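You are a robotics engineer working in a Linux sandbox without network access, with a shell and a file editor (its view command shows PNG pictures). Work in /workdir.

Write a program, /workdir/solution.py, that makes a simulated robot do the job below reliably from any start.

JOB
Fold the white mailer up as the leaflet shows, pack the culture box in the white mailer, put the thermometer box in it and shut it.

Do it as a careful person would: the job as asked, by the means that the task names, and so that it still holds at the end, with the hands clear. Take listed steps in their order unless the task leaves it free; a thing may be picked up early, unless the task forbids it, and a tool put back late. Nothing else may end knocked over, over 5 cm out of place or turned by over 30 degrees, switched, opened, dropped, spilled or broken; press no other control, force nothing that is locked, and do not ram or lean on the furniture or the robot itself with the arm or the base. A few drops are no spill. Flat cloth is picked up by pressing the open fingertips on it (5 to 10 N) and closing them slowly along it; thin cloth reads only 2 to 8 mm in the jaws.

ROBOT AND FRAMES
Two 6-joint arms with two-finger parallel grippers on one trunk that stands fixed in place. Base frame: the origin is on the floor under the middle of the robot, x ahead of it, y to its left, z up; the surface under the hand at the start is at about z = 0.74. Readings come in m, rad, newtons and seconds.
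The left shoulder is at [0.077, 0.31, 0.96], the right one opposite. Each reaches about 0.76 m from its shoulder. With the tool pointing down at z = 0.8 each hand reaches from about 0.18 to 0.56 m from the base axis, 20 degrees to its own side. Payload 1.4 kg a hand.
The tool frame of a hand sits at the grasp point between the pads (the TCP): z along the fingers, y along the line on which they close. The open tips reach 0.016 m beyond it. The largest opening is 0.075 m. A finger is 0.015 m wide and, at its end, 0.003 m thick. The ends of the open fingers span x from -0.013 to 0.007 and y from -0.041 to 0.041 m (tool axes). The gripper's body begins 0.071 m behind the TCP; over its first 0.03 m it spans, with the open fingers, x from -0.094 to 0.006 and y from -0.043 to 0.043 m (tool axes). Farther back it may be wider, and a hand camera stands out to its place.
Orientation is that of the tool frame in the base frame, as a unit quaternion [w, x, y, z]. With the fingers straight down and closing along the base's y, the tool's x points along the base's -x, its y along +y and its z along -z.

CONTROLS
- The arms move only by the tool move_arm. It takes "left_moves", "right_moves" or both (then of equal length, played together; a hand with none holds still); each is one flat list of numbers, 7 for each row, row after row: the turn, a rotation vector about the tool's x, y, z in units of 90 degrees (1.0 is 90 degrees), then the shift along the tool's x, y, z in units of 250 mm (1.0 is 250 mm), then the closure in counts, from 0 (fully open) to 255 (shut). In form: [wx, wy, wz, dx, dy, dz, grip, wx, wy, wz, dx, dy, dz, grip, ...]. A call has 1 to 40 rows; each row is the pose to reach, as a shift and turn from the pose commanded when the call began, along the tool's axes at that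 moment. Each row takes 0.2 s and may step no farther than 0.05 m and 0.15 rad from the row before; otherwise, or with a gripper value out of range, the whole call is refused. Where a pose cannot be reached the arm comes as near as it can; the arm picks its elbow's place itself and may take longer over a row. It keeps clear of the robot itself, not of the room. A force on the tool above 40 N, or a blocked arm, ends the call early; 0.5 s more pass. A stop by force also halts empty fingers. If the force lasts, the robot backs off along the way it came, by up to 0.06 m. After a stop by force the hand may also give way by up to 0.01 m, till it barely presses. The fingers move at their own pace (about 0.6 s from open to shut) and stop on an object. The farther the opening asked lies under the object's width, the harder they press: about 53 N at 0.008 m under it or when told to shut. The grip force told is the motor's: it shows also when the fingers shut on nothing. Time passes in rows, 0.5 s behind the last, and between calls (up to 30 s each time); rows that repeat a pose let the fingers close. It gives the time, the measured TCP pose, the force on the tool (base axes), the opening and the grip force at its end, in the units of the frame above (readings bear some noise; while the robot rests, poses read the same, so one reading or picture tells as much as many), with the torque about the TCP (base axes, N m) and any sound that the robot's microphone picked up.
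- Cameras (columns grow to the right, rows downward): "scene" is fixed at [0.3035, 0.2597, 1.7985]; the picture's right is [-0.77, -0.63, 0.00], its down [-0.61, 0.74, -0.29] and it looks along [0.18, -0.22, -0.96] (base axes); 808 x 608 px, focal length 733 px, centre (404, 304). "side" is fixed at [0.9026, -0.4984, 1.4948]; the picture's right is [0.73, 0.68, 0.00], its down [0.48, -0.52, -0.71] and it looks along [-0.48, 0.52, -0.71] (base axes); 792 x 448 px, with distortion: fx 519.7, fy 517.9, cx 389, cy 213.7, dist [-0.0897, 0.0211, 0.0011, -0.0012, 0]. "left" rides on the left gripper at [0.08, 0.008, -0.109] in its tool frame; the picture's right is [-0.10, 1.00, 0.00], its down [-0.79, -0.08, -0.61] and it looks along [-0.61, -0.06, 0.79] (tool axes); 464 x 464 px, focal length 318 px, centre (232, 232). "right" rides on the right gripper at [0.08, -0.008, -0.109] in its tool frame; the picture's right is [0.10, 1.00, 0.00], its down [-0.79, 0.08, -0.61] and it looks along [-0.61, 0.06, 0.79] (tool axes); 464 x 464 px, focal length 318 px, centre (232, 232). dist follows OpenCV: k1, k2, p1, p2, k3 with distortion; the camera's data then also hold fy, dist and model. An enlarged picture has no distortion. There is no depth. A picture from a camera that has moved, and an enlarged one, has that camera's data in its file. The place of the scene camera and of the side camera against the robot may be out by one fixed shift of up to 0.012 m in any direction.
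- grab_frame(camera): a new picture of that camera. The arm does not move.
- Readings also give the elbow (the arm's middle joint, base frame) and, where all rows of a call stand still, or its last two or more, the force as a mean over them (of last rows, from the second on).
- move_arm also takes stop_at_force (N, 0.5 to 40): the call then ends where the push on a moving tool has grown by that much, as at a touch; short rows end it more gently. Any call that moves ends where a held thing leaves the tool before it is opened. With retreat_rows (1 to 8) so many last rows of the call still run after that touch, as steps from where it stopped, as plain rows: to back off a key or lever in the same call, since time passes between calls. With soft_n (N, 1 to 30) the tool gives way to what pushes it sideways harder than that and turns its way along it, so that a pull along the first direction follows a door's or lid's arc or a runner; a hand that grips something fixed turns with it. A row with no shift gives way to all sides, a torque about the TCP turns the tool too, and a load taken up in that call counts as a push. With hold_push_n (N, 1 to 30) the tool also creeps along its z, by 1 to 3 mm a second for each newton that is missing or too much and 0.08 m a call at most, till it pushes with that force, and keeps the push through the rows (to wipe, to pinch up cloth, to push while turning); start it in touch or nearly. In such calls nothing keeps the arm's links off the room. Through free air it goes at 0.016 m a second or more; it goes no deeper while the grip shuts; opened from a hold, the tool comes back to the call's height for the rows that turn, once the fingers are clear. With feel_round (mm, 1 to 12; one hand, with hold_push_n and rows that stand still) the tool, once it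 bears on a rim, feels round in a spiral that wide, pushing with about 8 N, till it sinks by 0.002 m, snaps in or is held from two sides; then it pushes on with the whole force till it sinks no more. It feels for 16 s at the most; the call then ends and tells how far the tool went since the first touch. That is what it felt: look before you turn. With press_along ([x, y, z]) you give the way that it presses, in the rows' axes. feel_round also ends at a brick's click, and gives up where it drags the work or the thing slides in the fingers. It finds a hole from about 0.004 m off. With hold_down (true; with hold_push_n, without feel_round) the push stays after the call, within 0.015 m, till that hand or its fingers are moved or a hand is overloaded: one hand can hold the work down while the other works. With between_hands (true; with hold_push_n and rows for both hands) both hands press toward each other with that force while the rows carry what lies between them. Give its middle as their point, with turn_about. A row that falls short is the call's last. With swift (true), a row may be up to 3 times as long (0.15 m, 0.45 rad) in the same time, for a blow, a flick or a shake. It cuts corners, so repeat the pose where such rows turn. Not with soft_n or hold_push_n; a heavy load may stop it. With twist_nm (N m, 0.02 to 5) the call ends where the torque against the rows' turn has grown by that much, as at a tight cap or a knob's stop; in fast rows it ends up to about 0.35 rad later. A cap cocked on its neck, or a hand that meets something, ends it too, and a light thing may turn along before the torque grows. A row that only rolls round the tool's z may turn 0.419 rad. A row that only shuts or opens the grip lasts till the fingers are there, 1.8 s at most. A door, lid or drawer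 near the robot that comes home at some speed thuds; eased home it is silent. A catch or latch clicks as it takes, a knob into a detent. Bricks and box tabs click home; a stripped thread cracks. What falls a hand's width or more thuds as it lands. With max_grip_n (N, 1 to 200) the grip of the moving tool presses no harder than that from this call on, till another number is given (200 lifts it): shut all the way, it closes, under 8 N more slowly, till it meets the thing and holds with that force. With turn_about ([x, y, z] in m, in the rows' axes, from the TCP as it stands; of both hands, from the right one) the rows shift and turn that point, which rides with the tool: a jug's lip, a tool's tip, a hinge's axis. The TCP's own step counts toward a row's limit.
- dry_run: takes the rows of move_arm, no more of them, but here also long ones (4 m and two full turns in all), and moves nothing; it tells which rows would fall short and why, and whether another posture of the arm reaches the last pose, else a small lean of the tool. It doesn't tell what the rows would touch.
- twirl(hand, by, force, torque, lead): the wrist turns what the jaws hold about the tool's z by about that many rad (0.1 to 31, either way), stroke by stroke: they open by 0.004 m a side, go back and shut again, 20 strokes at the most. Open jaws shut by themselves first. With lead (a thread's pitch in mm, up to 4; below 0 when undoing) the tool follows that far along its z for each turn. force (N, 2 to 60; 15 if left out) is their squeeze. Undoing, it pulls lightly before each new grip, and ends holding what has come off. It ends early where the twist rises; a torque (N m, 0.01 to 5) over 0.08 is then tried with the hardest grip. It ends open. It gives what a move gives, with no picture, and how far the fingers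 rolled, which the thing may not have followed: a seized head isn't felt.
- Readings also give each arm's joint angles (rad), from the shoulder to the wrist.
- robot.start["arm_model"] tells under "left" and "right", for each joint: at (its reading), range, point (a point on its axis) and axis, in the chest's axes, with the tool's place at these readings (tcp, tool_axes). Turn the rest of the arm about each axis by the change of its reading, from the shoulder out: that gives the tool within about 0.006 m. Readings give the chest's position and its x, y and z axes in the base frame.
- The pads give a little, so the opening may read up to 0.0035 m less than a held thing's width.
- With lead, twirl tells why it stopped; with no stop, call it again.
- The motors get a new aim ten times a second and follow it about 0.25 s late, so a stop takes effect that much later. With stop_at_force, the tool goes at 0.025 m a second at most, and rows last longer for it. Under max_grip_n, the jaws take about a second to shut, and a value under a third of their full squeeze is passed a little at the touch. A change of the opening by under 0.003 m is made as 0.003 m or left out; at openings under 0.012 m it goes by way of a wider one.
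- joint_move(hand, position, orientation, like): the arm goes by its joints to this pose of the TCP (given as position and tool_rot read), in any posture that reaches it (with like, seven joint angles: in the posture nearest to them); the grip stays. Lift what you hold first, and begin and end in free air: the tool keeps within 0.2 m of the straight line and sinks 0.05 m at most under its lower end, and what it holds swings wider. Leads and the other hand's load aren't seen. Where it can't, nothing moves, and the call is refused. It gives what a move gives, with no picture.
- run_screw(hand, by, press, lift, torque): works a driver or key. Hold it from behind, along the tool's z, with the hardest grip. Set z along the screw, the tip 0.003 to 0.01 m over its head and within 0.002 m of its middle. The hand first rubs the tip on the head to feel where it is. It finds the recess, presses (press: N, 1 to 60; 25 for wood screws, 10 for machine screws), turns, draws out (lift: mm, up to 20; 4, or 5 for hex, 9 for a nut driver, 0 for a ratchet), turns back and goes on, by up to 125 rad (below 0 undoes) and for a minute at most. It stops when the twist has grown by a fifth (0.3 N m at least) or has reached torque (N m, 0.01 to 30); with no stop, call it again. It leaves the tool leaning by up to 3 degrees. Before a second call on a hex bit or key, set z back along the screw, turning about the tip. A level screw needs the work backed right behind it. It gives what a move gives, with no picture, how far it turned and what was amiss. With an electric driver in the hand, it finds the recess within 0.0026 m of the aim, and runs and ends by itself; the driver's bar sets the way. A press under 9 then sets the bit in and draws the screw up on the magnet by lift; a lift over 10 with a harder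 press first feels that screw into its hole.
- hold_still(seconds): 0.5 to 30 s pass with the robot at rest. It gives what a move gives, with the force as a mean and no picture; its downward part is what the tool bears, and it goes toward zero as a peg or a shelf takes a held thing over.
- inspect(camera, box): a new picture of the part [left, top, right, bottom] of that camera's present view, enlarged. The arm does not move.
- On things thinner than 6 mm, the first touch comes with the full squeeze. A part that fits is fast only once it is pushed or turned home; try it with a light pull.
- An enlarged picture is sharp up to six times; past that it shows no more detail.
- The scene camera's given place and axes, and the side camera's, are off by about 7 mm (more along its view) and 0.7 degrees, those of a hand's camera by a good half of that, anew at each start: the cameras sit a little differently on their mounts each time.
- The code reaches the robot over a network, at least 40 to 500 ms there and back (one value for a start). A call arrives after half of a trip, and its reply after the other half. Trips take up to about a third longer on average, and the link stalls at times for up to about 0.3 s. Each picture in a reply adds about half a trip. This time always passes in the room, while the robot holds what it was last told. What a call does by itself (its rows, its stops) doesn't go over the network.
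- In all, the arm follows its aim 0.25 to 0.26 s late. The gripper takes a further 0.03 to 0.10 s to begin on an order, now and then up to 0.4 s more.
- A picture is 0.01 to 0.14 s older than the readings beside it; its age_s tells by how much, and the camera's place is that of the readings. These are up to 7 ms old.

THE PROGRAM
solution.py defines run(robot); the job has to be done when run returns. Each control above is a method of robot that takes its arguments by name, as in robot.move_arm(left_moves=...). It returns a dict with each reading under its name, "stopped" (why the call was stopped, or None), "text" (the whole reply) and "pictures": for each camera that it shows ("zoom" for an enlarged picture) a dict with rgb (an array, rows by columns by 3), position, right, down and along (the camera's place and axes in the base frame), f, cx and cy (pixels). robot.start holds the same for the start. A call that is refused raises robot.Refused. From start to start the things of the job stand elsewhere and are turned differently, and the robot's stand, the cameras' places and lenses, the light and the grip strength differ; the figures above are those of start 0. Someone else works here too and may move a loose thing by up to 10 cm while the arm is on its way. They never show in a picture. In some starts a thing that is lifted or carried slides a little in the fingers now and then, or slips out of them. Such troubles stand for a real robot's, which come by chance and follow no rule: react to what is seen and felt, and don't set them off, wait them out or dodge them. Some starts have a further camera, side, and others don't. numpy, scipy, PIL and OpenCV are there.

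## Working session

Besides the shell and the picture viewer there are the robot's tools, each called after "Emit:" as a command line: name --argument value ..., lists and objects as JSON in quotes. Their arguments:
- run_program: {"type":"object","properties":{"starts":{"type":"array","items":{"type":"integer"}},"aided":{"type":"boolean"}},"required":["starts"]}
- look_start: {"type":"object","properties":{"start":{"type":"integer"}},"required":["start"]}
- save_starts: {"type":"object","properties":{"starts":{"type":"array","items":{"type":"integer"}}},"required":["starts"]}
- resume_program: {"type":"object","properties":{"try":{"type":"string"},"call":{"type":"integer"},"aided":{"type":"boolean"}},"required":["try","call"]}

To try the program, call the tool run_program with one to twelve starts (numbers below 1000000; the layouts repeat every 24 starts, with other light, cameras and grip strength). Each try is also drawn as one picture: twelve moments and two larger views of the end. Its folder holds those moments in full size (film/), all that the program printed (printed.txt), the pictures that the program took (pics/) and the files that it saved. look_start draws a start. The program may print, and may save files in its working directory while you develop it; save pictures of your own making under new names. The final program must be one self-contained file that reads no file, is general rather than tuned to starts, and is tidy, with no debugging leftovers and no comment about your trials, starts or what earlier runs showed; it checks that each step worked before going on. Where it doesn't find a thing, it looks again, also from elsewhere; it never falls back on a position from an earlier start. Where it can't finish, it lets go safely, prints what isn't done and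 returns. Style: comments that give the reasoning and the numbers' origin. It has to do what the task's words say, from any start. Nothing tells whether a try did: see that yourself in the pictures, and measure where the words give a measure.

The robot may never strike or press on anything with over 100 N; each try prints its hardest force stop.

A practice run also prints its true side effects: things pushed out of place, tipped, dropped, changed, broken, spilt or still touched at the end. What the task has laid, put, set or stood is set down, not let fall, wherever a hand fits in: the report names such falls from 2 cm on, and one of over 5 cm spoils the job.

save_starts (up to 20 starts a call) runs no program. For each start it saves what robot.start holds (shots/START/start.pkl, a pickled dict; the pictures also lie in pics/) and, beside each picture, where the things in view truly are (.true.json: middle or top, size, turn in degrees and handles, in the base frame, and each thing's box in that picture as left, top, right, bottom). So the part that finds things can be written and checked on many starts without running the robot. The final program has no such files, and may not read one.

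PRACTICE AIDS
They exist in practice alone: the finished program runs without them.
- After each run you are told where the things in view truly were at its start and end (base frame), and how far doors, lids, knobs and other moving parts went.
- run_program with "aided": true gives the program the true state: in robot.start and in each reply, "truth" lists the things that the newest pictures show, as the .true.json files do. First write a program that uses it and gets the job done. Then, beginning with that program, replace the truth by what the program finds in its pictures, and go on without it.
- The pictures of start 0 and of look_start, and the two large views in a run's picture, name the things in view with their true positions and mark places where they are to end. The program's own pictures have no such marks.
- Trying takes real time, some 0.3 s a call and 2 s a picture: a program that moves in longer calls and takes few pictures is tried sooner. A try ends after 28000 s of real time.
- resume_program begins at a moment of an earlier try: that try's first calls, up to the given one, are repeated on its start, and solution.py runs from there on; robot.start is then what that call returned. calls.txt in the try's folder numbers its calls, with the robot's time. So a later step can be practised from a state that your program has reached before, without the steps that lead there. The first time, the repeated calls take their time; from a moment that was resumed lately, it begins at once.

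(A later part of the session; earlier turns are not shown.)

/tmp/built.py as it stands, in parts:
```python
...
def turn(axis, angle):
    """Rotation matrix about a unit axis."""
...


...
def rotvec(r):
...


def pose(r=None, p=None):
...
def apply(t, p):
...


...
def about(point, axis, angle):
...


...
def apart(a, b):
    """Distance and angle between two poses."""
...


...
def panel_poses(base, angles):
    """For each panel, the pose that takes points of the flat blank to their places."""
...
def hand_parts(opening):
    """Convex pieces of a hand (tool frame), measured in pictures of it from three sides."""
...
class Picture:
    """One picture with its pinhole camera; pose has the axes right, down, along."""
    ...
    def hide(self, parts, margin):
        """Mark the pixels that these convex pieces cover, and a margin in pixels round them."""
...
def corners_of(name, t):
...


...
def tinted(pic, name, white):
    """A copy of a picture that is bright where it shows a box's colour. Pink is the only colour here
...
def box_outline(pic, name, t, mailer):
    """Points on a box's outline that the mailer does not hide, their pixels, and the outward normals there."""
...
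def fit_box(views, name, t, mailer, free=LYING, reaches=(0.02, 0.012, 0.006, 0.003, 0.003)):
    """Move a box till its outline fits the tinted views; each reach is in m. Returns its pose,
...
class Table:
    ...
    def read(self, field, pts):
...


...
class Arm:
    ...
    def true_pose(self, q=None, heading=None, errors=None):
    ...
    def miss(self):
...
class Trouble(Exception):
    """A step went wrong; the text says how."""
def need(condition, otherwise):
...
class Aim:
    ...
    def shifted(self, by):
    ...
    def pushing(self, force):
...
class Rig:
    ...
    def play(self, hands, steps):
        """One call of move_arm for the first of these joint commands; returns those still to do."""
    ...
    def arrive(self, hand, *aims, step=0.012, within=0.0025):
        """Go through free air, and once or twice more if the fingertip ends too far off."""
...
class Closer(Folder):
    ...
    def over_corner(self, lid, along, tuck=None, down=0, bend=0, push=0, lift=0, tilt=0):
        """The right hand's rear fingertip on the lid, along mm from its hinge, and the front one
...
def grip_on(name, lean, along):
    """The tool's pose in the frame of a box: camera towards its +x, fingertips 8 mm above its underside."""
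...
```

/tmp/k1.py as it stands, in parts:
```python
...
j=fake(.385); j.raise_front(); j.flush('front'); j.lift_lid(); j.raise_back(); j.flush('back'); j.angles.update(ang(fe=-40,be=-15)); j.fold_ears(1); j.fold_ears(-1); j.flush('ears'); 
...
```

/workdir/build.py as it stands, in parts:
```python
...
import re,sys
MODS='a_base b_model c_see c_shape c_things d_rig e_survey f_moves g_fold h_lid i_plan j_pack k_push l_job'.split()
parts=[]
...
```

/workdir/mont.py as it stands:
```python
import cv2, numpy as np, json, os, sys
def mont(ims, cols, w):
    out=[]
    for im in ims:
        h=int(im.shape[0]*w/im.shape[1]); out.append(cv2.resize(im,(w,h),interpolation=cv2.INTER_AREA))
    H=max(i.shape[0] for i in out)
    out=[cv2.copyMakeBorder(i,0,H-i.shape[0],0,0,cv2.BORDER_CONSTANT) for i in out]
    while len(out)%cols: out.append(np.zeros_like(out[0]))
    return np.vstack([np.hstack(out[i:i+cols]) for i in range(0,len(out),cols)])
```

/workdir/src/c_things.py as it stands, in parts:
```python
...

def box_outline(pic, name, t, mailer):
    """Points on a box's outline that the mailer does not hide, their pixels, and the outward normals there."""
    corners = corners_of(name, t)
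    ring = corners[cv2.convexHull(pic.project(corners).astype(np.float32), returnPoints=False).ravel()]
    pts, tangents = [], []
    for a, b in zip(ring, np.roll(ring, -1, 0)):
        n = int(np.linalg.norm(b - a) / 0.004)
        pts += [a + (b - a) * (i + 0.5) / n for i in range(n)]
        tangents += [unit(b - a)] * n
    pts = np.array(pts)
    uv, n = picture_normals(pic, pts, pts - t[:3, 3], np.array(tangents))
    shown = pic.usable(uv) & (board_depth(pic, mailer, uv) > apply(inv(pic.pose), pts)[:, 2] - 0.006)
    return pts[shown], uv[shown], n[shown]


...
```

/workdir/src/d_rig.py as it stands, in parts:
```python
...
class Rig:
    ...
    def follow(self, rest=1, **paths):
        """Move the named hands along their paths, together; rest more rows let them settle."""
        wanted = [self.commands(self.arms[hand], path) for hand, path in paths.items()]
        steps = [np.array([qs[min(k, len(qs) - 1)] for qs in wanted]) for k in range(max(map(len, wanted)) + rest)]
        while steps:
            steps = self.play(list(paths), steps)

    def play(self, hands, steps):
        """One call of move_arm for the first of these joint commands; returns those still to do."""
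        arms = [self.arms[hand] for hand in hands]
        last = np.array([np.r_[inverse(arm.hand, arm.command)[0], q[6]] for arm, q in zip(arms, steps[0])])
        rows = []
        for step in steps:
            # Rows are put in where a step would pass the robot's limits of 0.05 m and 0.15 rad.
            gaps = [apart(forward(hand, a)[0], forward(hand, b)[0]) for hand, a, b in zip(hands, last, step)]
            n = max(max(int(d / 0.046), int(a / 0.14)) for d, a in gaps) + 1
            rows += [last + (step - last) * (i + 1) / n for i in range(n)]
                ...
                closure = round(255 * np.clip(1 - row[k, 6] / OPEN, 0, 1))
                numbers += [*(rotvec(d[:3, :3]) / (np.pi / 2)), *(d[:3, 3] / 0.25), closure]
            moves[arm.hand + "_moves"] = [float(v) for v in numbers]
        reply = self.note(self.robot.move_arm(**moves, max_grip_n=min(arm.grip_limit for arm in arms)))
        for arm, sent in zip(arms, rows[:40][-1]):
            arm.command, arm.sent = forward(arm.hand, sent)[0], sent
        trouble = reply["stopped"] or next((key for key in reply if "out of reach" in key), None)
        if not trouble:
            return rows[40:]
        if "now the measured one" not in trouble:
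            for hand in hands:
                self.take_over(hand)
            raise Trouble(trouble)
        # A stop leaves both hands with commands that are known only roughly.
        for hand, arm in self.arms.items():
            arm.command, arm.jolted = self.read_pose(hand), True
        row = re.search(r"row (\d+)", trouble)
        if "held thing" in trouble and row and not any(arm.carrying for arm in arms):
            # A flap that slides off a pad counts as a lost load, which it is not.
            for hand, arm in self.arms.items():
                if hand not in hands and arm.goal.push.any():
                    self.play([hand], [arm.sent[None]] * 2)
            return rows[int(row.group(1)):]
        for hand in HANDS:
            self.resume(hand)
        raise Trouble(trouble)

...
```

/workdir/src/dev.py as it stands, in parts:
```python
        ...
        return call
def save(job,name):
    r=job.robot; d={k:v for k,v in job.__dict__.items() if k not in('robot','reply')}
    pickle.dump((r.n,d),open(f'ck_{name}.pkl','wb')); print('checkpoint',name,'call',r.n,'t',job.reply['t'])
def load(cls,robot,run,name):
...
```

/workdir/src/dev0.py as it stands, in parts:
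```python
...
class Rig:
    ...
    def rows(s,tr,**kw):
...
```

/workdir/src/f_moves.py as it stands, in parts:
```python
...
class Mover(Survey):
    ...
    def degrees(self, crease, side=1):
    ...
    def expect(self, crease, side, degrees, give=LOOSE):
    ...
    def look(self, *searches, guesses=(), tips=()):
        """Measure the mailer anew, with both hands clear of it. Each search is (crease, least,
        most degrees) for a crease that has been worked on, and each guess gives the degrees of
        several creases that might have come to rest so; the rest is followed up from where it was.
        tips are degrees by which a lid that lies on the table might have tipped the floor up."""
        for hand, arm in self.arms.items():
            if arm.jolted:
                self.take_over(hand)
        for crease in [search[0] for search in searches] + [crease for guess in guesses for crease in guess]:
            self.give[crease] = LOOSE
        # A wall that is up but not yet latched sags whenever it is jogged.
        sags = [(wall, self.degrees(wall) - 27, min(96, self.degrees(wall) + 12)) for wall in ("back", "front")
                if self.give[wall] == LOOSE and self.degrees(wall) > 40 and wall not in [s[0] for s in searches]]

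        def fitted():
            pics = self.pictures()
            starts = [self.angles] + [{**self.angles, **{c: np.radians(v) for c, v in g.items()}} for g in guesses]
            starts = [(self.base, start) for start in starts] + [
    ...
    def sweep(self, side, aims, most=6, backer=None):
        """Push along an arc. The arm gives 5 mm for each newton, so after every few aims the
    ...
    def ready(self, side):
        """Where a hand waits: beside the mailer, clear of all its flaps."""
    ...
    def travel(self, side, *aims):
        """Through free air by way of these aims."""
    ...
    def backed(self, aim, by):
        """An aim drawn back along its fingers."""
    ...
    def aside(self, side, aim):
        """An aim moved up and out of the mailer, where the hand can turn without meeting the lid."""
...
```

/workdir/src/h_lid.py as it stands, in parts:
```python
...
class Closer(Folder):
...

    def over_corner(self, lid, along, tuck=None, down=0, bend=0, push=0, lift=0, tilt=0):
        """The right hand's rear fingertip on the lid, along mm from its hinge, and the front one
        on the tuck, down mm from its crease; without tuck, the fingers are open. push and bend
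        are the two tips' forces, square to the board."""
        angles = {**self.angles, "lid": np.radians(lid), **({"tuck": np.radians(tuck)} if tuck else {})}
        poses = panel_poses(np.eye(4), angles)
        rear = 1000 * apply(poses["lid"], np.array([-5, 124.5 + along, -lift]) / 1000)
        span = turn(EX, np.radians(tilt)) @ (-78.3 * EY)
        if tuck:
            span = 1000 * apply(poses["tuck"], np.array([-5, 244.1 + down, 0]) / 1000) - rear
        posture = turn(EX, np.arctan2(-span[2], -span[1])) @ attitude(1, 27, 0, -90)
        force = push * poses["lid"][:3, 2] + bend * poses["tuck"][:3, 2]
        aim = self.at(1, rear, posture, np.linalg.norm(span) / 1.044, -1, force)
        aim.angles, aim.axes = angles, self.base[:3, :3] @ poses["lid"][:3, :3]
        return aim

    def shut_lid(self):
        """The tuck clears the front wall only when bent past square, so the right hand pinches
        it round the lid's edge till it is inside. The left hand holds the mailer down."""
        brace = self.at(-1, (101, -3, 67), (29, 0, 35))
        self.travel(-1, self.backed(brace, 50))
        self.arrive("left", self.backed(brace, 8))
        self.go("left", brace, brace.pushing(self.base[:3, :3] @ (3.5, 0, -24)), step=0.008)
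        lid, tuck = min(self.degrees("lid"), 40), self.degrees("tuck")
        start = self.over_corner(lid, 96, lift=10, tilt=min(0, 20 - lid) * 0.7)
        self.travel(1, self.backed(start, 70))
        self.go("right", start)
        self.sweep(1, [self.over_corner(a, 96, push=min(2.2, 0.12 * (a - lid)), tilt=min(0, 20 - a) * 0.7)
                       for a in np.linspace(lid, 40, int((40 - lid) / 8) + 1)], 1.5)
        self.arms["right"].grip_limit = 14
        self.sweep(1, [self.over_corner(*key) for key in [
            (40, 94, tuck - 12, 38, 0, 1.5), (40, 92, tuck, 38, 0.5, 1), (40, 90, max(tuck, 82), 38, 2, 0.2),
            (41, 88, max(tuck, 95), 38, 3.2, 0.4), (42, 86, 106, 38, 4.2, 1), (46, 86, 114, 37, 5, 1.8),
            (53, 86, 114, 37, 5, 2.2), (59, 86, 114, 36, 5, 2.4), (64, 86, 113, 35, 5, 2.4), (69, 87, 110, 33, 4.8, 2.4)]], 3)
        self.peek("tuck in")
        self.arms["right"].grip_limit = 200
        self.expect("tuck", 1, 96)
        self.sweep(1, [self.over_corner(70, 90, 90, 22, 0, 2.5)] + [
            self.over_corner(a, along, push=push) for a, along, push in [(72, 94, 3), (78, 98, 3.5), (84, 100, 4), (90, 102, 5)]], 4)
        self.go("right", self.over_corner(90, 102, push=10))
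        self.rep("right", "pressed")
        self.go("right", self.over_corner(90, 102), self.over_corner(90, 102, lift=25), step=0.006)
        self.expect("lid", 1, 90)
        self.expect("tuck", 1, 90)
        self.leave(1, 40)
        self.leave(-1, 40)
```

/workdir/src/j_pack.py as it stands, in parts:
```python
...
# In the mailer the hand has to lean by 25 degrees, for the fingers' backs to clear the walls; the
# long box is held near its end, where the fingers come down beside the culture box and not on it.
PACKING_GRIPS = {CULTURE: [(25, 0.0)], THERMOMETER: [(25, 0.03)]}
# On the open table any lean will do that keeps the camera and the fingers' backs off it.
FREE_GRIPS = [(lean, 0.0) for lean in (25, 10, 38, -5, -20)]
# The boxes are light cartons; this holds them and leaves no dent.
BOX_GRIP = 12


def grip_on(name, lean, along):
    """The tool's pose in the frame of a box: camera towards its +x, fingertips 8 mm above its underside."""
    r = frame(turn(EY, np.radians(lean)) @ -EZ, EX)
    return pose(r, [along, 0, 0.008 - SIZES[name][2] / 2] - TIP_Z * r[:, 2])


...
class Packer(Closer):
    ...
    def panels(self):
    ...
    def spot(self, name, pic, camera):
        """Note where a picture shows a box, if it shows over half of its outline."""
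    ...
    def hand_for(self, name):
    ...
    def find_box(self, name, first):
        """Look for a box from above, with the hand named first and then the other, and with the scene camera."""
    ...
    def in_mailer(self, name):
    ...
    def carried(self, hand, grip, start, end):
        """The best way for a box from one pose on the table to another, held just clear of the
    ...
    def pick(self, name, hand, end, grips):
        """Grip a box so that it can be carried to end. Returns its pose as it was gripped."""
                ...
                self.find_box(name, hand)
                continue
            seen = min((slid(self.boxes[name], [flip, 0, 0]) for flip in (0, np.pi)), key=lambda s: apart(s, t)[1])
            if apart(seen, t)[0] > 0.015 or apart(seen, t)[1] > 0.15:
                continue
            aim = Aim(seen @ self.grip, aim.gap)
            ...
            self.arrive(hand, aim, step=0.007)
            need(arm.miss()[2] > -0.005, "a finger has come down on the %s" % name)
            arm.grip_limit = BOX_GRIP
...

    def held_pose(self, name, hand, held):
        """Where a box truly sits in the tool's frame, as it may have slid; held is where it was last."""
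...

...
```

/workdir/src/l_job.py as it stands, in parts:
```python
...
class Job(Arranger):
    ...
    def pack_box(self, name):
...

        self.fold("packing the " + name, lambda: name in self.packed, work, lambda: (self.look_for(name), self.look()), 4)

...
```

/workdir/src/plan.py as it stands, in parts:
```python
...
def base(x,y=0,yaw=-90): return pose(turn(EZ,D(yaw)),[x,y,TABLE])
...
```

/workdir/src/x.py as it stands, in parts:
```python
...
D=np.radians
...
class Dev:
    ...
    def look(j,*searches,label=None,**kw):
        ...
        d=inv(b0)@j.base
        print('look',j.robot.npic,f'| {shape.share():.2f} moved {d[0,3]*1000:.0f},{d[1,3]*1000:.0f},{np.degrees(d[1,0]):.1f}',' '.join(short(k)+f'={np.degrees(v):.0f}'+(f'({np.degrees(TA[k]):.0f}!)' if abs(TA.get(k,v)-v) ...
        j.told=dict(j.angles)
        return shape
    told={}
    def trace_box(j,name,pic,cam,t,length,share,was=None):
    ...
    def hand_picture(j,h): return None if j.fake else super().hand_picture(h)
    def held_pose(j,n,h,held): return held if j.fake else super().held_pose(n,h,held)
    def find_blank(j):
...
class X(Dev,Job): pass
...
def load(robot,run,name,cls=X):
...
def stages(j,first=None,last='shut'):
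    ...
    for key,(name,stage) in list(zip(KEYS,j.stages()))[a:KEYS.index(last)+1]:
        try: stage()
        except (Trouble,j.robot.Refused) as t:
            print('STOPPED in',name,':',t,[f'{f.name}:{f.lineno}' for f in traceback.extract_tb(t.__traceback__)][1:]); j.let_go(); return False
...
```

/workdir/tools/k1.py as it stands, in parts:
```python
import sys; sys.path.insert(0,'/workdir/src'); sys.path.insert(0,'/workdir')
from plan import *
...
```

View /workdir/v/a.png

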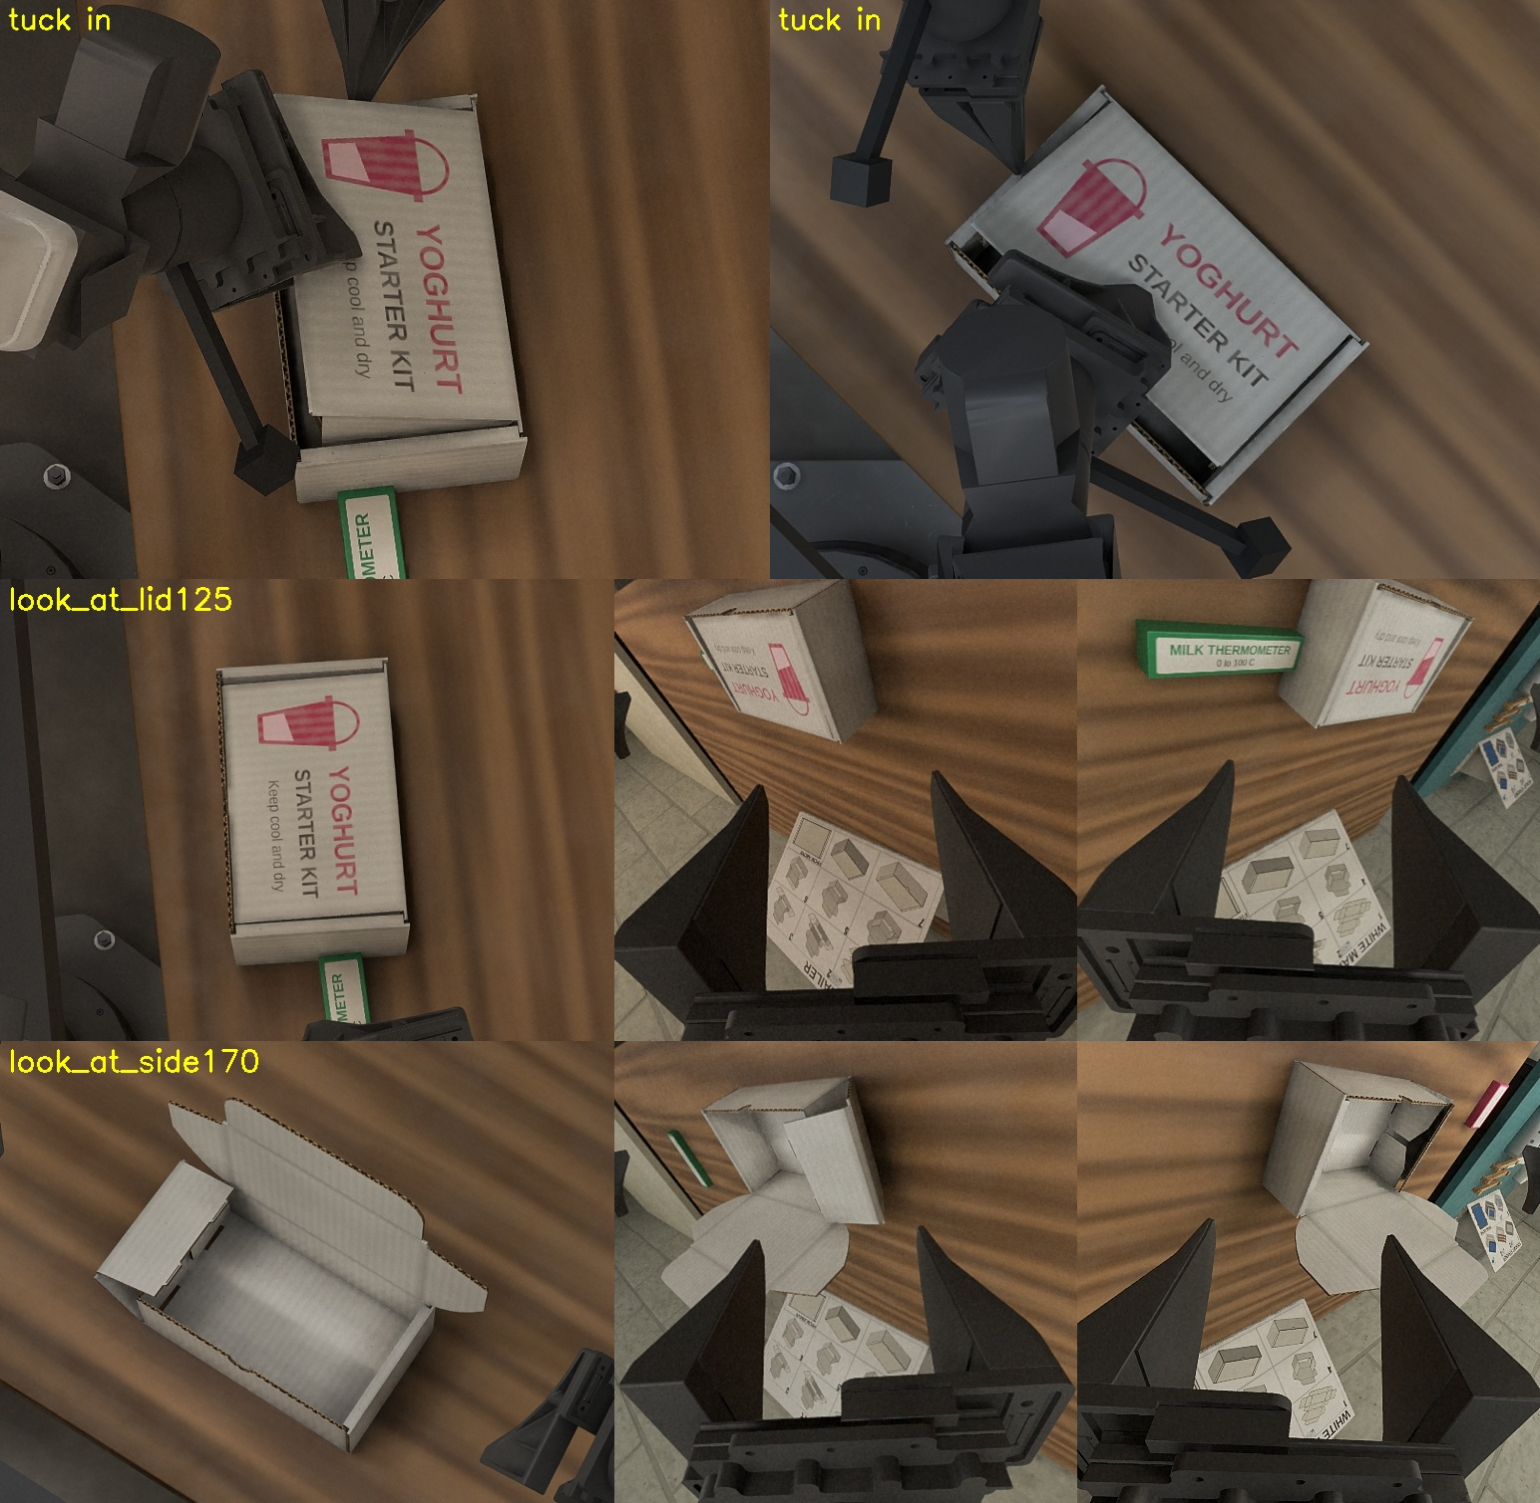

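```bash
cd /workdir && ls runs/088_start106/pics | tail -75 | grep png | tr '\n' ' '; cat src/c_see.py | sed -n 1,130p; sed -n 1,60p src/e_survey.py
```

```text
485_left.png 489_left.png 498_left.png 501_zoom.png 502_left.png 503_right.png 505_right.png 510_right.png 512_right.png 518_right.png 526_right.png 529_zoom.png 530_left.png 531_right.png 532_scene.png 533_zoom.png 534_left.png 535_right.png 544_zoom.png 545_left.png 546_right.png 574_zoom.png 575_left.png 576_right.png 605_zoom.png 606_left.png 607_right.png 637_zoom.png 638_left.png 639_right.png 655_zoom.png 674_zoom.png 675_left.png 676_right.png 677_scene.png 678_zoom.png 679_left.png 680_right.png from b_model import *


# ---------------------------------------------------------------- pictures
class Picture:
    """One picture with its pinhole camera; pose has the axes right, down, along."""

    def __init__(self, data):
        self.rgb = np.ascontiguousarray(data["rgb"])
        self.f, self.centre = data["f"], np.array([data["cx"], data["cy"]]) - 0.5
        if data.get("dist") is not None:
            had = np.array([[self.f, 0, self.centre[0]], [0, data.get("fy", self.f), self.centre[1]], [0, 0, 1]])
            wanted = had.copy()
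            wanted[1, 1] = self.f
            self.rgb = cv2.undistort(self.rgb, had, np.asarray(data["dist"], float), None, wanted)
        u, _, vt = np.linalg.svd(np.stack([data["right"], data["down"], data["along"]], 1))
        self.told = pose(u @ vt, data["position"])
        self.pose = self.told
        self.hidden = np.zeros(self.rgb.shape[:2], np.uint8)
        # The wood is brown and the board white: the blue channel parts them best.
        self.blue = cv2.GaussianBlur(self.rgb[..., 2].astype(np.float32), (0, 0), 0.7)

    def project(self, pts, at=None):
        p = apply(inv(self.pose if at is None else at), pts)
        return self.centre + self.f * p[..., :2] / np.maximum(p[..., 2:], 0.01)

    def on_plane(self, uv, z):
        uv = np.asarray(uv, float)
        rays = np.concatenate([(uv - self.centre) / self.f, np.ones(uv.shape[:-1] + (1,))], -1) @ self.pose[:3, :3].T
        return self.pose[:3, 3] + rays * (z - self.pose[2, 3]) / np.minimum(rays[..., 2:], -1e-3)

    def hide(self, parts, margin):
        """Mark the pixels that these convex pieces cover, and a margin in pixels round them."""
        for part in parts:
            depth = apply(inv(self.pose), part)[:, 2]
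            if depth.max() > 0.02:
                hull = cv2.convexHull(np.clip(self.project(part), -9999, 9999).astype(np.int32))
                cv2.fillConvexPoly(self.hidden, hull, 1)
                cv2.polylines(self.hidden, [hull], True, 1, 2 * margin + 1)

    def usable(self, uv):
        h, w = self.hidden.shape
        x, y = np.round(uv[..., 0]).astype(int), np.round(uv[..., 1]).astype(int)
        within = (x > 1) & (y > 1) & (x < w - 2) & (y < h - 2)
        return within & (self.hidden[np.clip(y, 0, h - 1), np.clip(x, 0, w - 1)] == 0)


def sample(image, uv):
    uv = uv.astype(np.float32)
    return cv2.remap(image, uv[..., 0], uv[..., 1], cv2.INTER_LINEAR, borderMode=cv2.BORDER_REPLICATE)


def picture_normals(pic, pts, normals, tangents):
    """Pixels of rim points, and the rim's outward normals in the picture."""
    uv = pic.project(pts)
    t = pic.project(pts + 1e-3 * tangents) - uv
    n = np.stack([t[:, 1], -t[:, 0]], 1) / np.maximum(np.linalg.norm(t, axis=1), 1e-9)[:, None]
    flip = np.sum(n * (pic.project(pts + 1e-3 * normals) - uv), 1) < 0
    n[flip] *= -1
    return uv, n


def seek_rim(pic, uv, n, reach):
    """Along each normal, the nearest strong step from white board to something darker."""
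    steps = np.arange(-reach - 2, reach + 2.01, 0.5 if reach < 8 else 1.0)
    k = 2 if reach < 8 else 1
    line = uv[:, None] + steps[None, :, None] * n[:, None]
    v = sample(pic.blue, line)
    drop = (v[:, :-2 * k] - v[:, 2 * k:]) * pic.usable(line)[:, k:-k]
    strength = drop / (v[:, :-2 * k] + 25)
    score = np.minimum(strength, 0.25) * (1 - 0.5 * (steps[k:-k] / (reach + 2)) ** 2)
    score[:, 1:-1] *= (drop[:, 1:-1] >= drop[:, :-2]) & (drop[:, 1:-1] >= drop[:, 2:])
    i = np.argmax(score[:, 1:-1], 1) + 1
    rows = np.arange(len(uv))
    a, b, c = drop[rows, i - 1], drop[rows, i], drop[rows, i + 1]
    fine = np.clip(0.5 * (a - c) / np.minimum(a - 2 * b + c, -1e-6), -0.5, 0.5)
    offset = steps[k:-k][i] + fine * (steps[1] - steps[0])
    return uv + offset[:, None] * n, (score[rows, i] > 0.06) & pic.usable(uv)


def solve(residuals, x, prior, scale, rounds=4):
    """Gauss-Newton with Cauchy weights; prior(x) gives further residuals in sigmas.

    Returns the solution and the information matrix of the data alone.
    """
    x = np.array(x, float)
    for _ in range(rounds):
        r, p = residuals(x), prior(x)
        nudged = [x + 1e-5 * e for e in np.eye(len(x))]
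        j = np.stack([residuals(y) - r for y in nudged], 1) / 1e-5
        jp = np.stack([prior(y) - p for y in nudged], 1) / 1e-5
        w = 1 / (1 + (r / scale) ** 2) / scale ** 2
        information = j.T @ (w[:, None] * j)
        x -= np.linalg.solve(information + jp.T @ jp, j.T @ (w * r) + jp.T @ p)
    return x, information


RIM, RIM_OUT = blank_outline(0.004)
# How far a hand camera may sit off its told place (rad, m): the task's figures.
MOUNT_SIGMA = np.array([0.005] * 3 + [0.003, 0.003, 0.005])


def place_camera(pic, base, reaches=(40, 40, 25, 15, 8, 4, 3, 3)):
    """Move a picture's camera till the flat blank at base fits what it shows.

    Returns the information matrix of the camera's pose (a twist in its own frame)
    and the share of the rim in view that was found within a pixel.
    """
    pts, out = apply(base, RIM), RIM_OUT @ base[:3, :3].T
    start = pic.pose
    x = np.zeros(6)
    sigma = np.array([0.06] * 3 + [0.015] * 3)
    for reach in reaches:
        uv, n = picture_normals(pic, pts, out, np.cross(EZ, out))
        seen, ok = seek_rim(pic, uv, n, reach)
        if ok.sum() < 20:
            return np.zeros((6, 6)), 0.0
        x, information = solve(lambda v: np.sum((pic.project(pts[ok], start @ twist(v)) - seen[ok]) * n[ok], 1),
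                               x, lambda v: v / sigma, max(0.6, reach / 5), 3)
        pic.pose = start @ twist(x)
    miss = np.abs(np.sum((pic.project(pts) - seen) * n, 1))
    return information, np.sum(ok & (miss < 1)) / max(1, pic.usable(uv).sum())


def finger_rim(opening):
    """Points, outward normals and tangents of the fingers' outline as their own camera sees it.

    The shape (mm) was fitted to hand-camera pictures at several openings. The fingers
    travel 4.4 % farther than the opening reads, as their pads overlap when shut.
    """
from d_rig import *


def aimed(hand, point, pitch=0.0, lean=0.0, roll=0.0):
    """Tool pose with the fingertips at point: straight down and facing away from the
    shoulder, then pitched outwards, leant sideways and rolled (degrees, mirrored for the right)."""
    s = SIDE[hand]
    yaw = np.arctan2(point[1] - 0.3 * s, point[0] - 0.06)
    a, b, c = np.radians([pitch, lean, roll])
    r = turn(EZ, yaw) @ turn(EY, -a) @ turn(EX, s * b) @ turn(EZ, s * c) @ R_DOWN
    return pose(r, np.asarray(point, float) - TIP_Z * r[:, 2])


def lowest(t, opening=0.075):
    return min(apply(t, p)[:, 2].min() for p in hand_parts(opening))


def parked(hand):
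    return Aim(aimed(hand, [0.2, 0.55 * SIDE[hand], 0.95]), OPEN)


class Survey(Rig):
    """Finds the blank and uses it as the target on which arms and cameras are calibrated."""

    # (pitch, lean, roll) in degrees and height of the tips: spread over the postures of the job
    VIEWS = [(0, 0, 0, 0.22), (-10, 20, 60, 0.12), (25, 35, 100, 0.08), (45, 0, 50, 0.07), (10, -35, 20, 0.07),
             (35, -30, -40, 0.08), (0, -10, -100, 0.07), (30, 25, -80, 0.08), (-10, 30, -20, 0.06), (15, 0, 10, 0.05)]

    def __init__(self, robot):
        super().__init__(robot)
        self.scene = Picture(robot.start["pictures"]["scene"])
        self.base = pose(None, [0.45, 0, TABLE])
        self.white = {}

    def scene_picture(self, pts=None, margin=15):
        """A picture of the scene camera, enlarged round these points."""
        if pts is None:
            pic = Picture(self.robot.grab_frame(camera="scene")["pictures"]["scene"])
        else:
            uv = self.scene.project(pts)
            h, w = self.scene.hidden.shape
            low = np.clip(uv.min(0) - margin, 0, [w - 40, h - 40])
            high = np.clip(uv.max(0) + margin, low + 40, [w, h])
            pic = Picture(self.robot.inspect(camera="scene", box=[int(v) for v in (*low, *high)])["pictures"]["zoom"])
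        pic.pose = self.scene.pose
        for hand in HANDS:
            pic.hide(self.body(hand), int(0.006 * pic.f))
        return pic

    def flight(self, hand, target):
        """A long way through free air. It stays 0.05 m over the table and 0.02 m ahead of the
        trunk, or as far off as its ends."""
        arm = self.arms[hand]
        floor = min(TABLE + 0.05, lowest(arm.goal.t), lowest(target.t))
        gap = min(0.02, arm.trunk_gap(arm.goal.t), arm.trunk_gap(target.t))
        return [aim.shifted([max(0.0, gap - arm.trunk_gap(aim.t)), 0, max(0.0, floor - lowest(aim.t))])
                for aim in self.swing(hand, target)]

    def park(self, *hands):
        self.follow(**{hand: self.flight(hand, parked(hand)) for hand in hands})
```

```bash
cd /workdir && cat > /tmp/h1.py <<'EOF'
import sys; sys.path.insert(0,'/workdir/src'); sys.path.insert(0,'/workdir')
from x import *
import json
from mont import mont
n,d=pickle.load(open('/workdir/runs/088_start106/ck_cult.pkl','rb')); j=X.__new__(X); j.__dict__.update(d)
arm=j.arms['right']; name=THERMOMETER; held=inv(grip_on(name,25,.03)); ims=[]
far=np.array(list(panel_poses(pose(None,[5,5,5]),j.angles).values()))
for k in (510,512,518):
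    f=f'/workdir/runs/088_start106/pics/{k}_right'; data=json.load(open(f+'.json')); data['rgb']=cv2.imread(f+'.png')[...,::-1]
    if k==510: print({a:b for a,b in data.items() if a!='rgb'})
    pic=Picture(data); pic.pose=arm.mount; pic.hide(hand_parts(.0311)[:9],6); view=tinted(pic,name,j.white['right'])
    fits=[]
    for a in (0,-12,12,-25,25,-45,45,-65,65):
        t,l,s=fit_box([view],name,about([0,0,TIP_Z-.005],EY,D(a))@held,far,HELD); tip=apply(inv(t),[0,0,TIP_Z])*1000
        print(k,a,round(l*1000),round(s,2),'tilt',np.degrees(rotvec((inv(held)@t)[:3,:3])[1]).round(),'tip in box',tip); fits.append((l*s*s,a,t))
    t=max(fits)[2]
    for im in (pic.rgb[...,::-1].copy(),np.repeat((view.blue*(1-.5*view.hidden)+40*view.hidden).astype(np.uint8)[...,None],3,2)):
        for p in box_outline(pic,name,t,far)[1]: cv2.circle(im,tuple(np.round(p).astype(int)),1,(0,0,255),-1)
        ims.append(im)
cv2.imwrite('/workdir/v/a.png',mont(ims[::2]+ims[1::2],3,500))
EOF
python /tmp/h1.py
```

```text
{'position': [0.3432, -0.4016, 0.838], 'right': [0.91, 0.4036, -0.0942], 'down': [0.2741, -0.4156, 0.8673], 'along': [0.3109, -0.8151, -0.4888], 'f': 317.9, 'cx': 232.0, 'cy': 232.0, 'age_s': 0.025}
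510 0 180 1.0 tilt 0.0 tip in box [31.   0.3  0.6]
510 -12 180 1.0 tilt 0.0 tip in box [31.   0.3  0.6]
510 12 155 0.84 tilt -14.0 tip in box [32.4  0.1  8.3]
510 -25 180 1.0 tilt 0.0 tip in box [31.   0.3  0.6]
510 25 159 0.86 tilt -18.0 tip in box [32.6  0.2 10.4]
510 -45 100 0.61 tilt 23.0 tip in box [ 31.9   0.2 -10.8]
510 45 85 0.57 tilt -41.0 tip in box [22.5 -5.5 -6.5]
510 -65 76 1.0 tilt 55.0 tip in box [ 40.5   0.1 -22. ]
510 65 206 0.63 tilt -52.0 tip in box [-18.8   0.7  22. ]
512 0 192 0.92 tilt -7.0 tip in box [33.   1.5 14.9]
512 -12 148 0.71 tilt 1.0 tip in box [31.8  1.8 11.7]
512 12 133 0.69 tilt -7.0 tip in box [57.2  0.8 14.1]
512 -25 148 0.71 tilt 0.0 tip in box [32.2  1.9 12.2]
512 25 102 0.61 tilt -15.0 tip in box [41.1  1.6  7.6]
512 -45 120 0.71 tilt 29.0 tip in box [28.3  2.  -0.4]
512 45 178 0.58 tilt -68.0 tip in box [ 84.   -2.  -37.3]
512 -65 87 0.94 tilt 49.0 tip in box [ 29.8   1.9 -10.9]
512 65 211 0.67 tilt -57.0 tip in box [-7.5  2.3 26.3]
518 0 112 0.62 tilt 7.0 tip in box [30.8  1.7 -0.7]
518 -12 112 0.62 tilt 7.0 tip in box [30.8  1.7 -0.7]
518 12 180 0.9 tilt -22.0 tip in box [34.4  1.6 14.8]
518 -25 126 0.79 tilt 20.0 tip in box [30.8  1.6 -8.2]
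518 25 179 0.88 tilt -23.0 tip in box [87.6 -0.1 12.4]
518 -45 104 0.96 tilt 39.0 tip in box [ 32.9   1.7 -14.8]
518 45 191 0.65 tilt -44.0 tip in box [69.6 -1.9 -4. ]
518 -65 76 0.9 tilt 54.0 tip in box [ 38.9   1.7 -21.7]
518 65 187 0.62 tilt -54.0 tip in box [-20.3   1.8  22.2]
```

View /workdir/v/a.png

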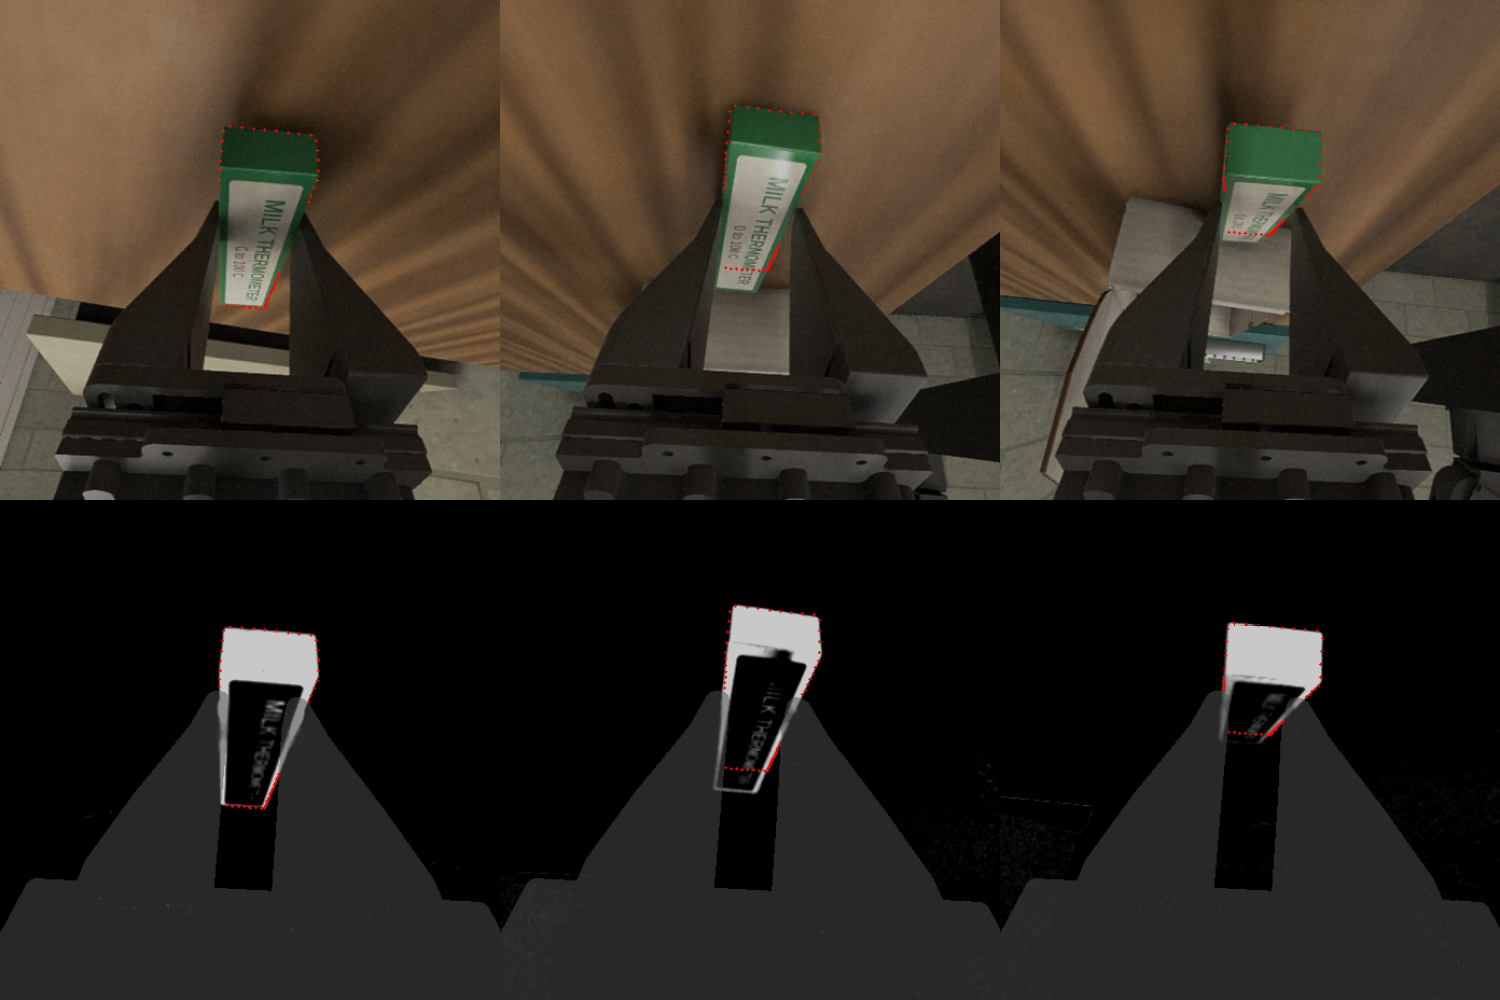

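```bash
cd /workdir && cat > /tmp/e1.py <<'EOF'
import sys; sys.path.insert(0,'/tmp'); from sub import sub
s=open('/workdir/src/j_pack.py').read()
a=s.index('    def held_pose'); 
s=s[:a]+'''    def sits_well(self, name, hand):
        """Whether a box is still in the fingers as it was gripped, or else has slid down or tilted."""
        arm = self.arms[hand]
        need(abs(1.044 * arm.opening - SIZES[name][1]) < 0.008, "the %s has slipped out" % name)
        pic, nominal = self.hand_picture(hand), arm.true_pose() @ inv(self.grip)
        t, length, share = fit_box([filled(tinted(pic, name, self.white[hand]))], name, nominal, self.panels(), HELD)
        self.trace_box(name, pic, "held", t, length, share, nominal)
        slide = apply(inv(t), arm.tip()) - apply(inv(nominal), arm.tip())
        well = share > 0.7 and abs(slide[0]) < 0.012 and slide[2] < 0.0065 and apart(t, nominal)[1] < 0.13
        if well:
            self.grip = pose(None, slide[0] * EX) @ self.grip
        return well

    def box_aim(self, name, t, tipped=0.0):
        """The aim that puts a box at t, or tipped to the mailer's front by some degrees with its lowest corner at that height."""
        box = about(t[:3, 3], self.base[:3, 0], np.radians(tipped)) @ t
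        box[2, 3] += corners_of(name, t)[:, 2].min() - corners_of(name, box)[:, 2].min()
        return Aim(box @ self.grip, 0)

    def carry(self, name, hand, end, grips):
        """Take a box to a pose just above end."""
        start = self.pick(name, hand, end, grips)
        aims = [self.box_aim(name, t) for t in self.carried(hand, self.grip, start, end)[1]]
        self.go(hand, aims[0], step=0.005, rest=0)
        self.go(hand, *aims, step=0.016, rest=2)

    def set_down(self, name, hand, aim, room):
        """Lower a box till it stands, and open by room (m) on each side."""
        arm = self.arms[hand]
        self.go(hand, aim, aim.pushing(-2 * EZ), step=0.008, rest=2)
        self.rep(hand, "set down")
        need(arm.miss()[2] > -0.02, "the %s has come down on something" % name)
        arm.carrying = False
        self.go(hand, Aim(aim.t, arm.opening + 2 * room), rest=2)
        arm.grip_limit = 200

    def put_on_table(self, name, hand, t):
        self.set_down(name, hand, self.box_aim(name, t), 0.01)
        self.go(hand, self.arms[hand].goal.shifted(0.06 * EZ), step=0.016, rest=0)
        self.boxes[name] = t

    def move_box(self, name, end):
        hand = self.hand_for(name)
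        self.carry(name, hand, end, FREE_GRIPS)
        self.put_on_table(name, hand, end)

    def berth(self, name, side, x, y, z, base=None):
        """A box's pose in the mailer's frame, from its underside's middle (mm), for the hand of this side."""
        place = np.array([side * x, y, z]) / 1000 + SIZES[name][2] / 2 * EZ
        return (self.base if base is None else base) @ pose(turn(EZ, (1 - side) * np.pi / 2), place)

    def beside(self, name, side, z=0, base=None):
        """Where a box is brought before it is lifted over the side wall."""
        return self.berth(name, side, 135 + 500 * SIZES[name][0], -12, z, base)

    def hoist(self, name, hand):
        """Bring a box up beside the wall. One that has slid in the fingers is set down and gripped anew."""
        side = SIDE_OF[hand]
        for _ in range(4):
            self.carry(name, hand, self.beside(name, side), PACKING_GRIPS[name])
            if self.sits_well(name, hand):
                self.go(hand, self.box_aim(name, self.beside(name, side, OVER_WALL)), step=0.016, rest=2)
                if self.sits_well(name, hand):
                    return
            self.put_on_table(name, hand, self.beside(name, side))
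        raise Trouble("the %s keeps sliding in the fingers" % name)

    def pack(self, name):
        """The culture box goes to the back of the floor and the thermometer box before it."""
        hand = self.hand_for(name)
        side, arm = SIDE_OF[hand], self.arms[hand]
        # The way down, as (x, y, z in mm, degrees tipped). The farther back a box goes, the
        # more the hand has to lean to the front, to keep its wrist off the upright lid.
        if name == CULTURE:
            way = [(33, -5, OVER_WALL, 6), (33, -5, 80, 8), (33, 17, 26, 20), (33, 25, 3, 22)]
        else:
            y = np.clip(1000 * apply(inv(self.base), corners_of(CULTURE, self.boxes[CULTURE]))[:, 1].min() - 21, -26, -16)
            way = [(6, -20, OVER_WALL, 2), (6, y - 3, 26, 3), (6, y - 3, 16, 3), (6, y, 3, 4)]

        def aims():
            return [self.box_aim(name, self.berth(name, side, *key[:3]), key[3]) for key in way]

        self.hoist(name, hand)
        self.go(hand, aims()[0], step=0.016, rest=2)
        # The mailer may have been moved meanwhile.
        self.look()
        self.arrive(hand, *aims()[:-1])
        self.set_down(name, hand, aims()[-1], 0.004)
        self.go(hand, self.backed(arm.goal, 78), step=0.012, rest=0)
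        self.travel(side, self.aside(side, arm.goal), self.ready(side))

    def look_for(self, name):
        """Find the mailer again, and a box: in it first, and else on the table. Notes whether it is packed."""
        hand = self.hand_for(name)
        side = SIDE_OF[hand]
        self.look()
        self.travel(side, self.at(side, (70, -25, 130), (22, 30, -90), 75))
        self.go(hand, self.arms[hand].goal, rest=2)
        if not self.spot(name, self.hand_picture(hand), hand):
            self.find_box(name, hand)
        for side in HAND_AT:
            self.travel(side, self.ready(side))
        if self.in_mailer(name):
            self.packed.append(name)
'''
open('/workdir/src/j_pack.py','w').write(s)
sub('j_pack','''# long box is held near its end, where the fingers come down beside the culture box and not on it.
PACKING_GRIPS = {CULTURE: [(25, 0.0)], THERMOMETER: [(25, 0.03)]}''','''# long box is held a little off its middle, where the fingers come down beside the culture box.
PACKING_GRIPS = {CULTURE: [(25, 0.0)], THERMOMETER: [(25, 0.01)]}''')
sub('j_pack','''BOX_GRIP = 12
''','''BOX_GRIP = 14
# The side wall is 67 mm high; the rest is for a box that sags in the fingers.
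OVER_WALL = 92
''')
sub('j_pack','fingertips 8 mm above','fingertips 5 mm above')
sub('j_pack','0.008 - SIZES','0.005 - SIZES')
sub('j_pack','need(arm.miss()[2] > -0.005, "a finger','need(arm.miss()[2] > -0.007, "a finger')
sub('l_job','lambda: (self.look_for(name), self.look()), 4)','lambda: self.look_for(name), 5)')
sub('c_things','''def box_outline(''','''def filled(view):
    """A tinted view with its largest patch filled in, as the print on a label has the box's colour."""
    mask = (view.blue > 50).astype(np.uint8)
    labels = cv2.connectedComponents(cv2.dilate(mask, np.ones((7, 7), np.uint8)))[1] * mask
    if mask.any():
        uv = np.argwhere(labels == np.bincount(labels[labels > 0]).argmax())[:, ::-1]
        hull = cv2.fillConvexPoly(np.zeros_like(view.blue), cv2.convexHull(uv.astype(np.int32)), 200)
        view.blue = np.maximum(view.blue, cv2.blur(cv2.erode(hull, np.ones((3, 3))), (3, 3)))
    return view


def box_outline(''')
sub('x',"    def held_pose(j,n,h,held): return held if j.fake else super().held_pose(n,h,held)","    def sits_well(j,n,h): return j.fake or super().sits_well(n,h)")
# soft stops
sub('d_rig','''        while steps:
            steps = self.play(list(paths), steps)
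''','''        hands = list(paths)
        for _ in range(len(steps) // 10 + 8):
            hands, steps = self.play(hands, steps)
            if not steps:
                return
        raise Trouble("the move keeps being stopped")
''')
sub('d_rig','returns those still to do."""','returns the hands and commands still to do."""')
sub('d_rig','''            return rows[40:]
''','''            return hands, rows[40:]
''')
sub('d_rig','''            for hand, arm in self.arms.items():
                if hand not in hands and arm.goal.push.any():
                    self.play([hand], [arm.sent[None]] * 2)
            return rows[int(row.group(1)):]
''','''            holders = [hand for hand, arm in self.arms.items() if hand not in hands and arm.goal.push.any()]
            k = int(row.group(1)) - 1
            return hands + holders, [np.vstack([row, *(self.arms[hand].sent for hand in holders)]) for row in rows[k:k + 1] + rows[k:]]
''')
sub('d_rig','''            # A flap that slides off a pad counts as a lost load, which it is not.
''','''            # A flap that slides off a pad counts as a lost load, which it is not. The stop has
            # also eased the hand that holds the work down, so that one joins in from here on.
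''')
# lid
sub('h_lid','''        lid, tuck = min(''','''        # Pushed by the lid, the back wall comes forward as far as its ears let it.
        self.expect("back", 1, 91)
        lid, tuck = min(''')
sub('h_lid','''(64, 86, 113, 35, 5, 2.4), (69, 87, 110, 33, 4.8, 2.4)]], 3)''','''(64, 86, 113, 35, 5, 2.4), (69, 87, 110, 33, 4.8, 2.4),
            (73, 88, 107, 31, 4.4, 2.6)]], 3)''')
sub('h_lid','''        self.sweep(1, [self.over_corner(70, 90, 90, 22, 0, 2.5)] + [
            self.over_corner(a, along, push=push) for a, along, push in [(72, 94, 3), (78, 98, 3.5), (84, 100, 4), (90, 102, 5)]], 4)''',
'''        # The front finger has to rise as it opens, to pass over the front wall.
        self.sweep(1, [self.over_corner(74, 89, push=3, tilt=28, gap=41)] + [
            self.over_corner(a, along, push=push) for a, along, push in [(75, 92, 3), (80, 97, 3.5), (85, 100, 4), (90, 102, 5)]], 4)''')
sub('h_lid','lift=0, tilt=0):','lift=0, tilt=0, gap=75):')
sub('h_lid','(-78.3 * EY)','(-1.044 * gap * EY)')
# auto checkpoints
sub('x','''        j.told=dict(j.angles)
''','''        j.told=dict(j.angles); dev.save(j,f'L{j.robot.npic}',True)
''')
sub('x',"print('look',j.robot.npic,f'|","print('look',j.robot.npic,f'c{j.robot.n} |")
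sub('dev',"def save(job,name):","def save(job,name,quiet=False):")
sub('dev',"; print('checkpoint'","; quiet or print('checkpoint'")
sub('x',"        try: stage()\n","        j.stage_key=key\n        try: stage()\n")
EOF
python /tmp/e1.py; sed -i "s/view=tinted(pic,name,j.white\['right'\])/view=filled(tinted(pic,name,j.white['right']))/; s/for a in (0,-12,12,-25,25,-45,45,-65,65)/for a in (0,)/" /tmp/h1.py; python /tmp/h1.py; cat /tmp/k2.py; python /tmp/k2.py | cut -c1-400; python /tmp/k1.py | tail -3 | cut -c1-400
```

```text
{'position': [0.3432, -0.4016, 0.838], 'right': [0.91, 0.4036, -0.0942], 'down': [0.2741, -0.4156, 0.8673], 'along': [0.3109, -0.8151, -0.4888], 'f': 317.9, 'cx': 232.0, 'cy': 232.0, 'age_s': 0.025}
510 0 180 1.0 tilt 0.0 tip in box [30.6  0.2  0.3]
512 0 148 0.71 tilt 0.0 tip in box [31.5  1.7 11.5]
518 0 112 0.62 tilt 7.0 tip in box [30.3  1.5 -1.3]
import sys; sys.path.insert(0,'/workdir/src'); sys.path.insert(0,'/workdir')
from plan import *
for x in (.335,.40):
  for name,p,yaw in ((CULTURE,(.4,.42),10),(THERMOMETER,(.45,-.36),70)):
    j=fake(x,f=90,b=88,fe=90,be=90,o=90,t=80,i=99,wR=19); j.tips=True
    j.boxes[name]=pose(turn(EZ,D(yaw)),[*p,TABLE+.009])
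    j.boxes.setdefault(CULTURE,j.berth(CULTURE,-1,30,29,3)); _f=j.follow
    def follow(rest=1,**paths):
        _f(rest,**paths)
        for h in paths:
            if j.arms[h].carrying or j.arms[h].grip_limit==BOX_GRIP: j.arms[h].opening=SIZES[name][1]/1.044
    j.follow=follow
    j.pack(name); j.flush(name); j.look_for(name); j.flush('look'); print(j.rows)
-- pack233 
-- culture box l:back=3(f+tip set_down181 )
-- look_for243 
-- look 
192
-- pack233 
-- thermometer box r:front=-1(f+2 set_down181 )
-- look_for243 
-- look 
189
-- pack233 
-- culture box l:back=3(f+tip set_down181 )
-- look_for243 
-- look 
190
-- pack233 
-- thermometer box r:tuck*=3(J5 set_down177 ); r:front=-1(f+2 set_down181 )
-- look_for243 
-- look 
186
-- tuck in r:tuck=1(f-1 shut_lid83 )
-- lid 
-160 42.0 87.0 | -120 -157.0 191.0 | -80 -273.0 159.0 | -40 -345.0 361.0 | 0 -323.0 357.0 | 40 -177.0 176.0 | 80 -174.0 250.0 | 120 -244.0 248.0 | 160 53.0 236.0 | 200 48.0 227.0 | 3403
```

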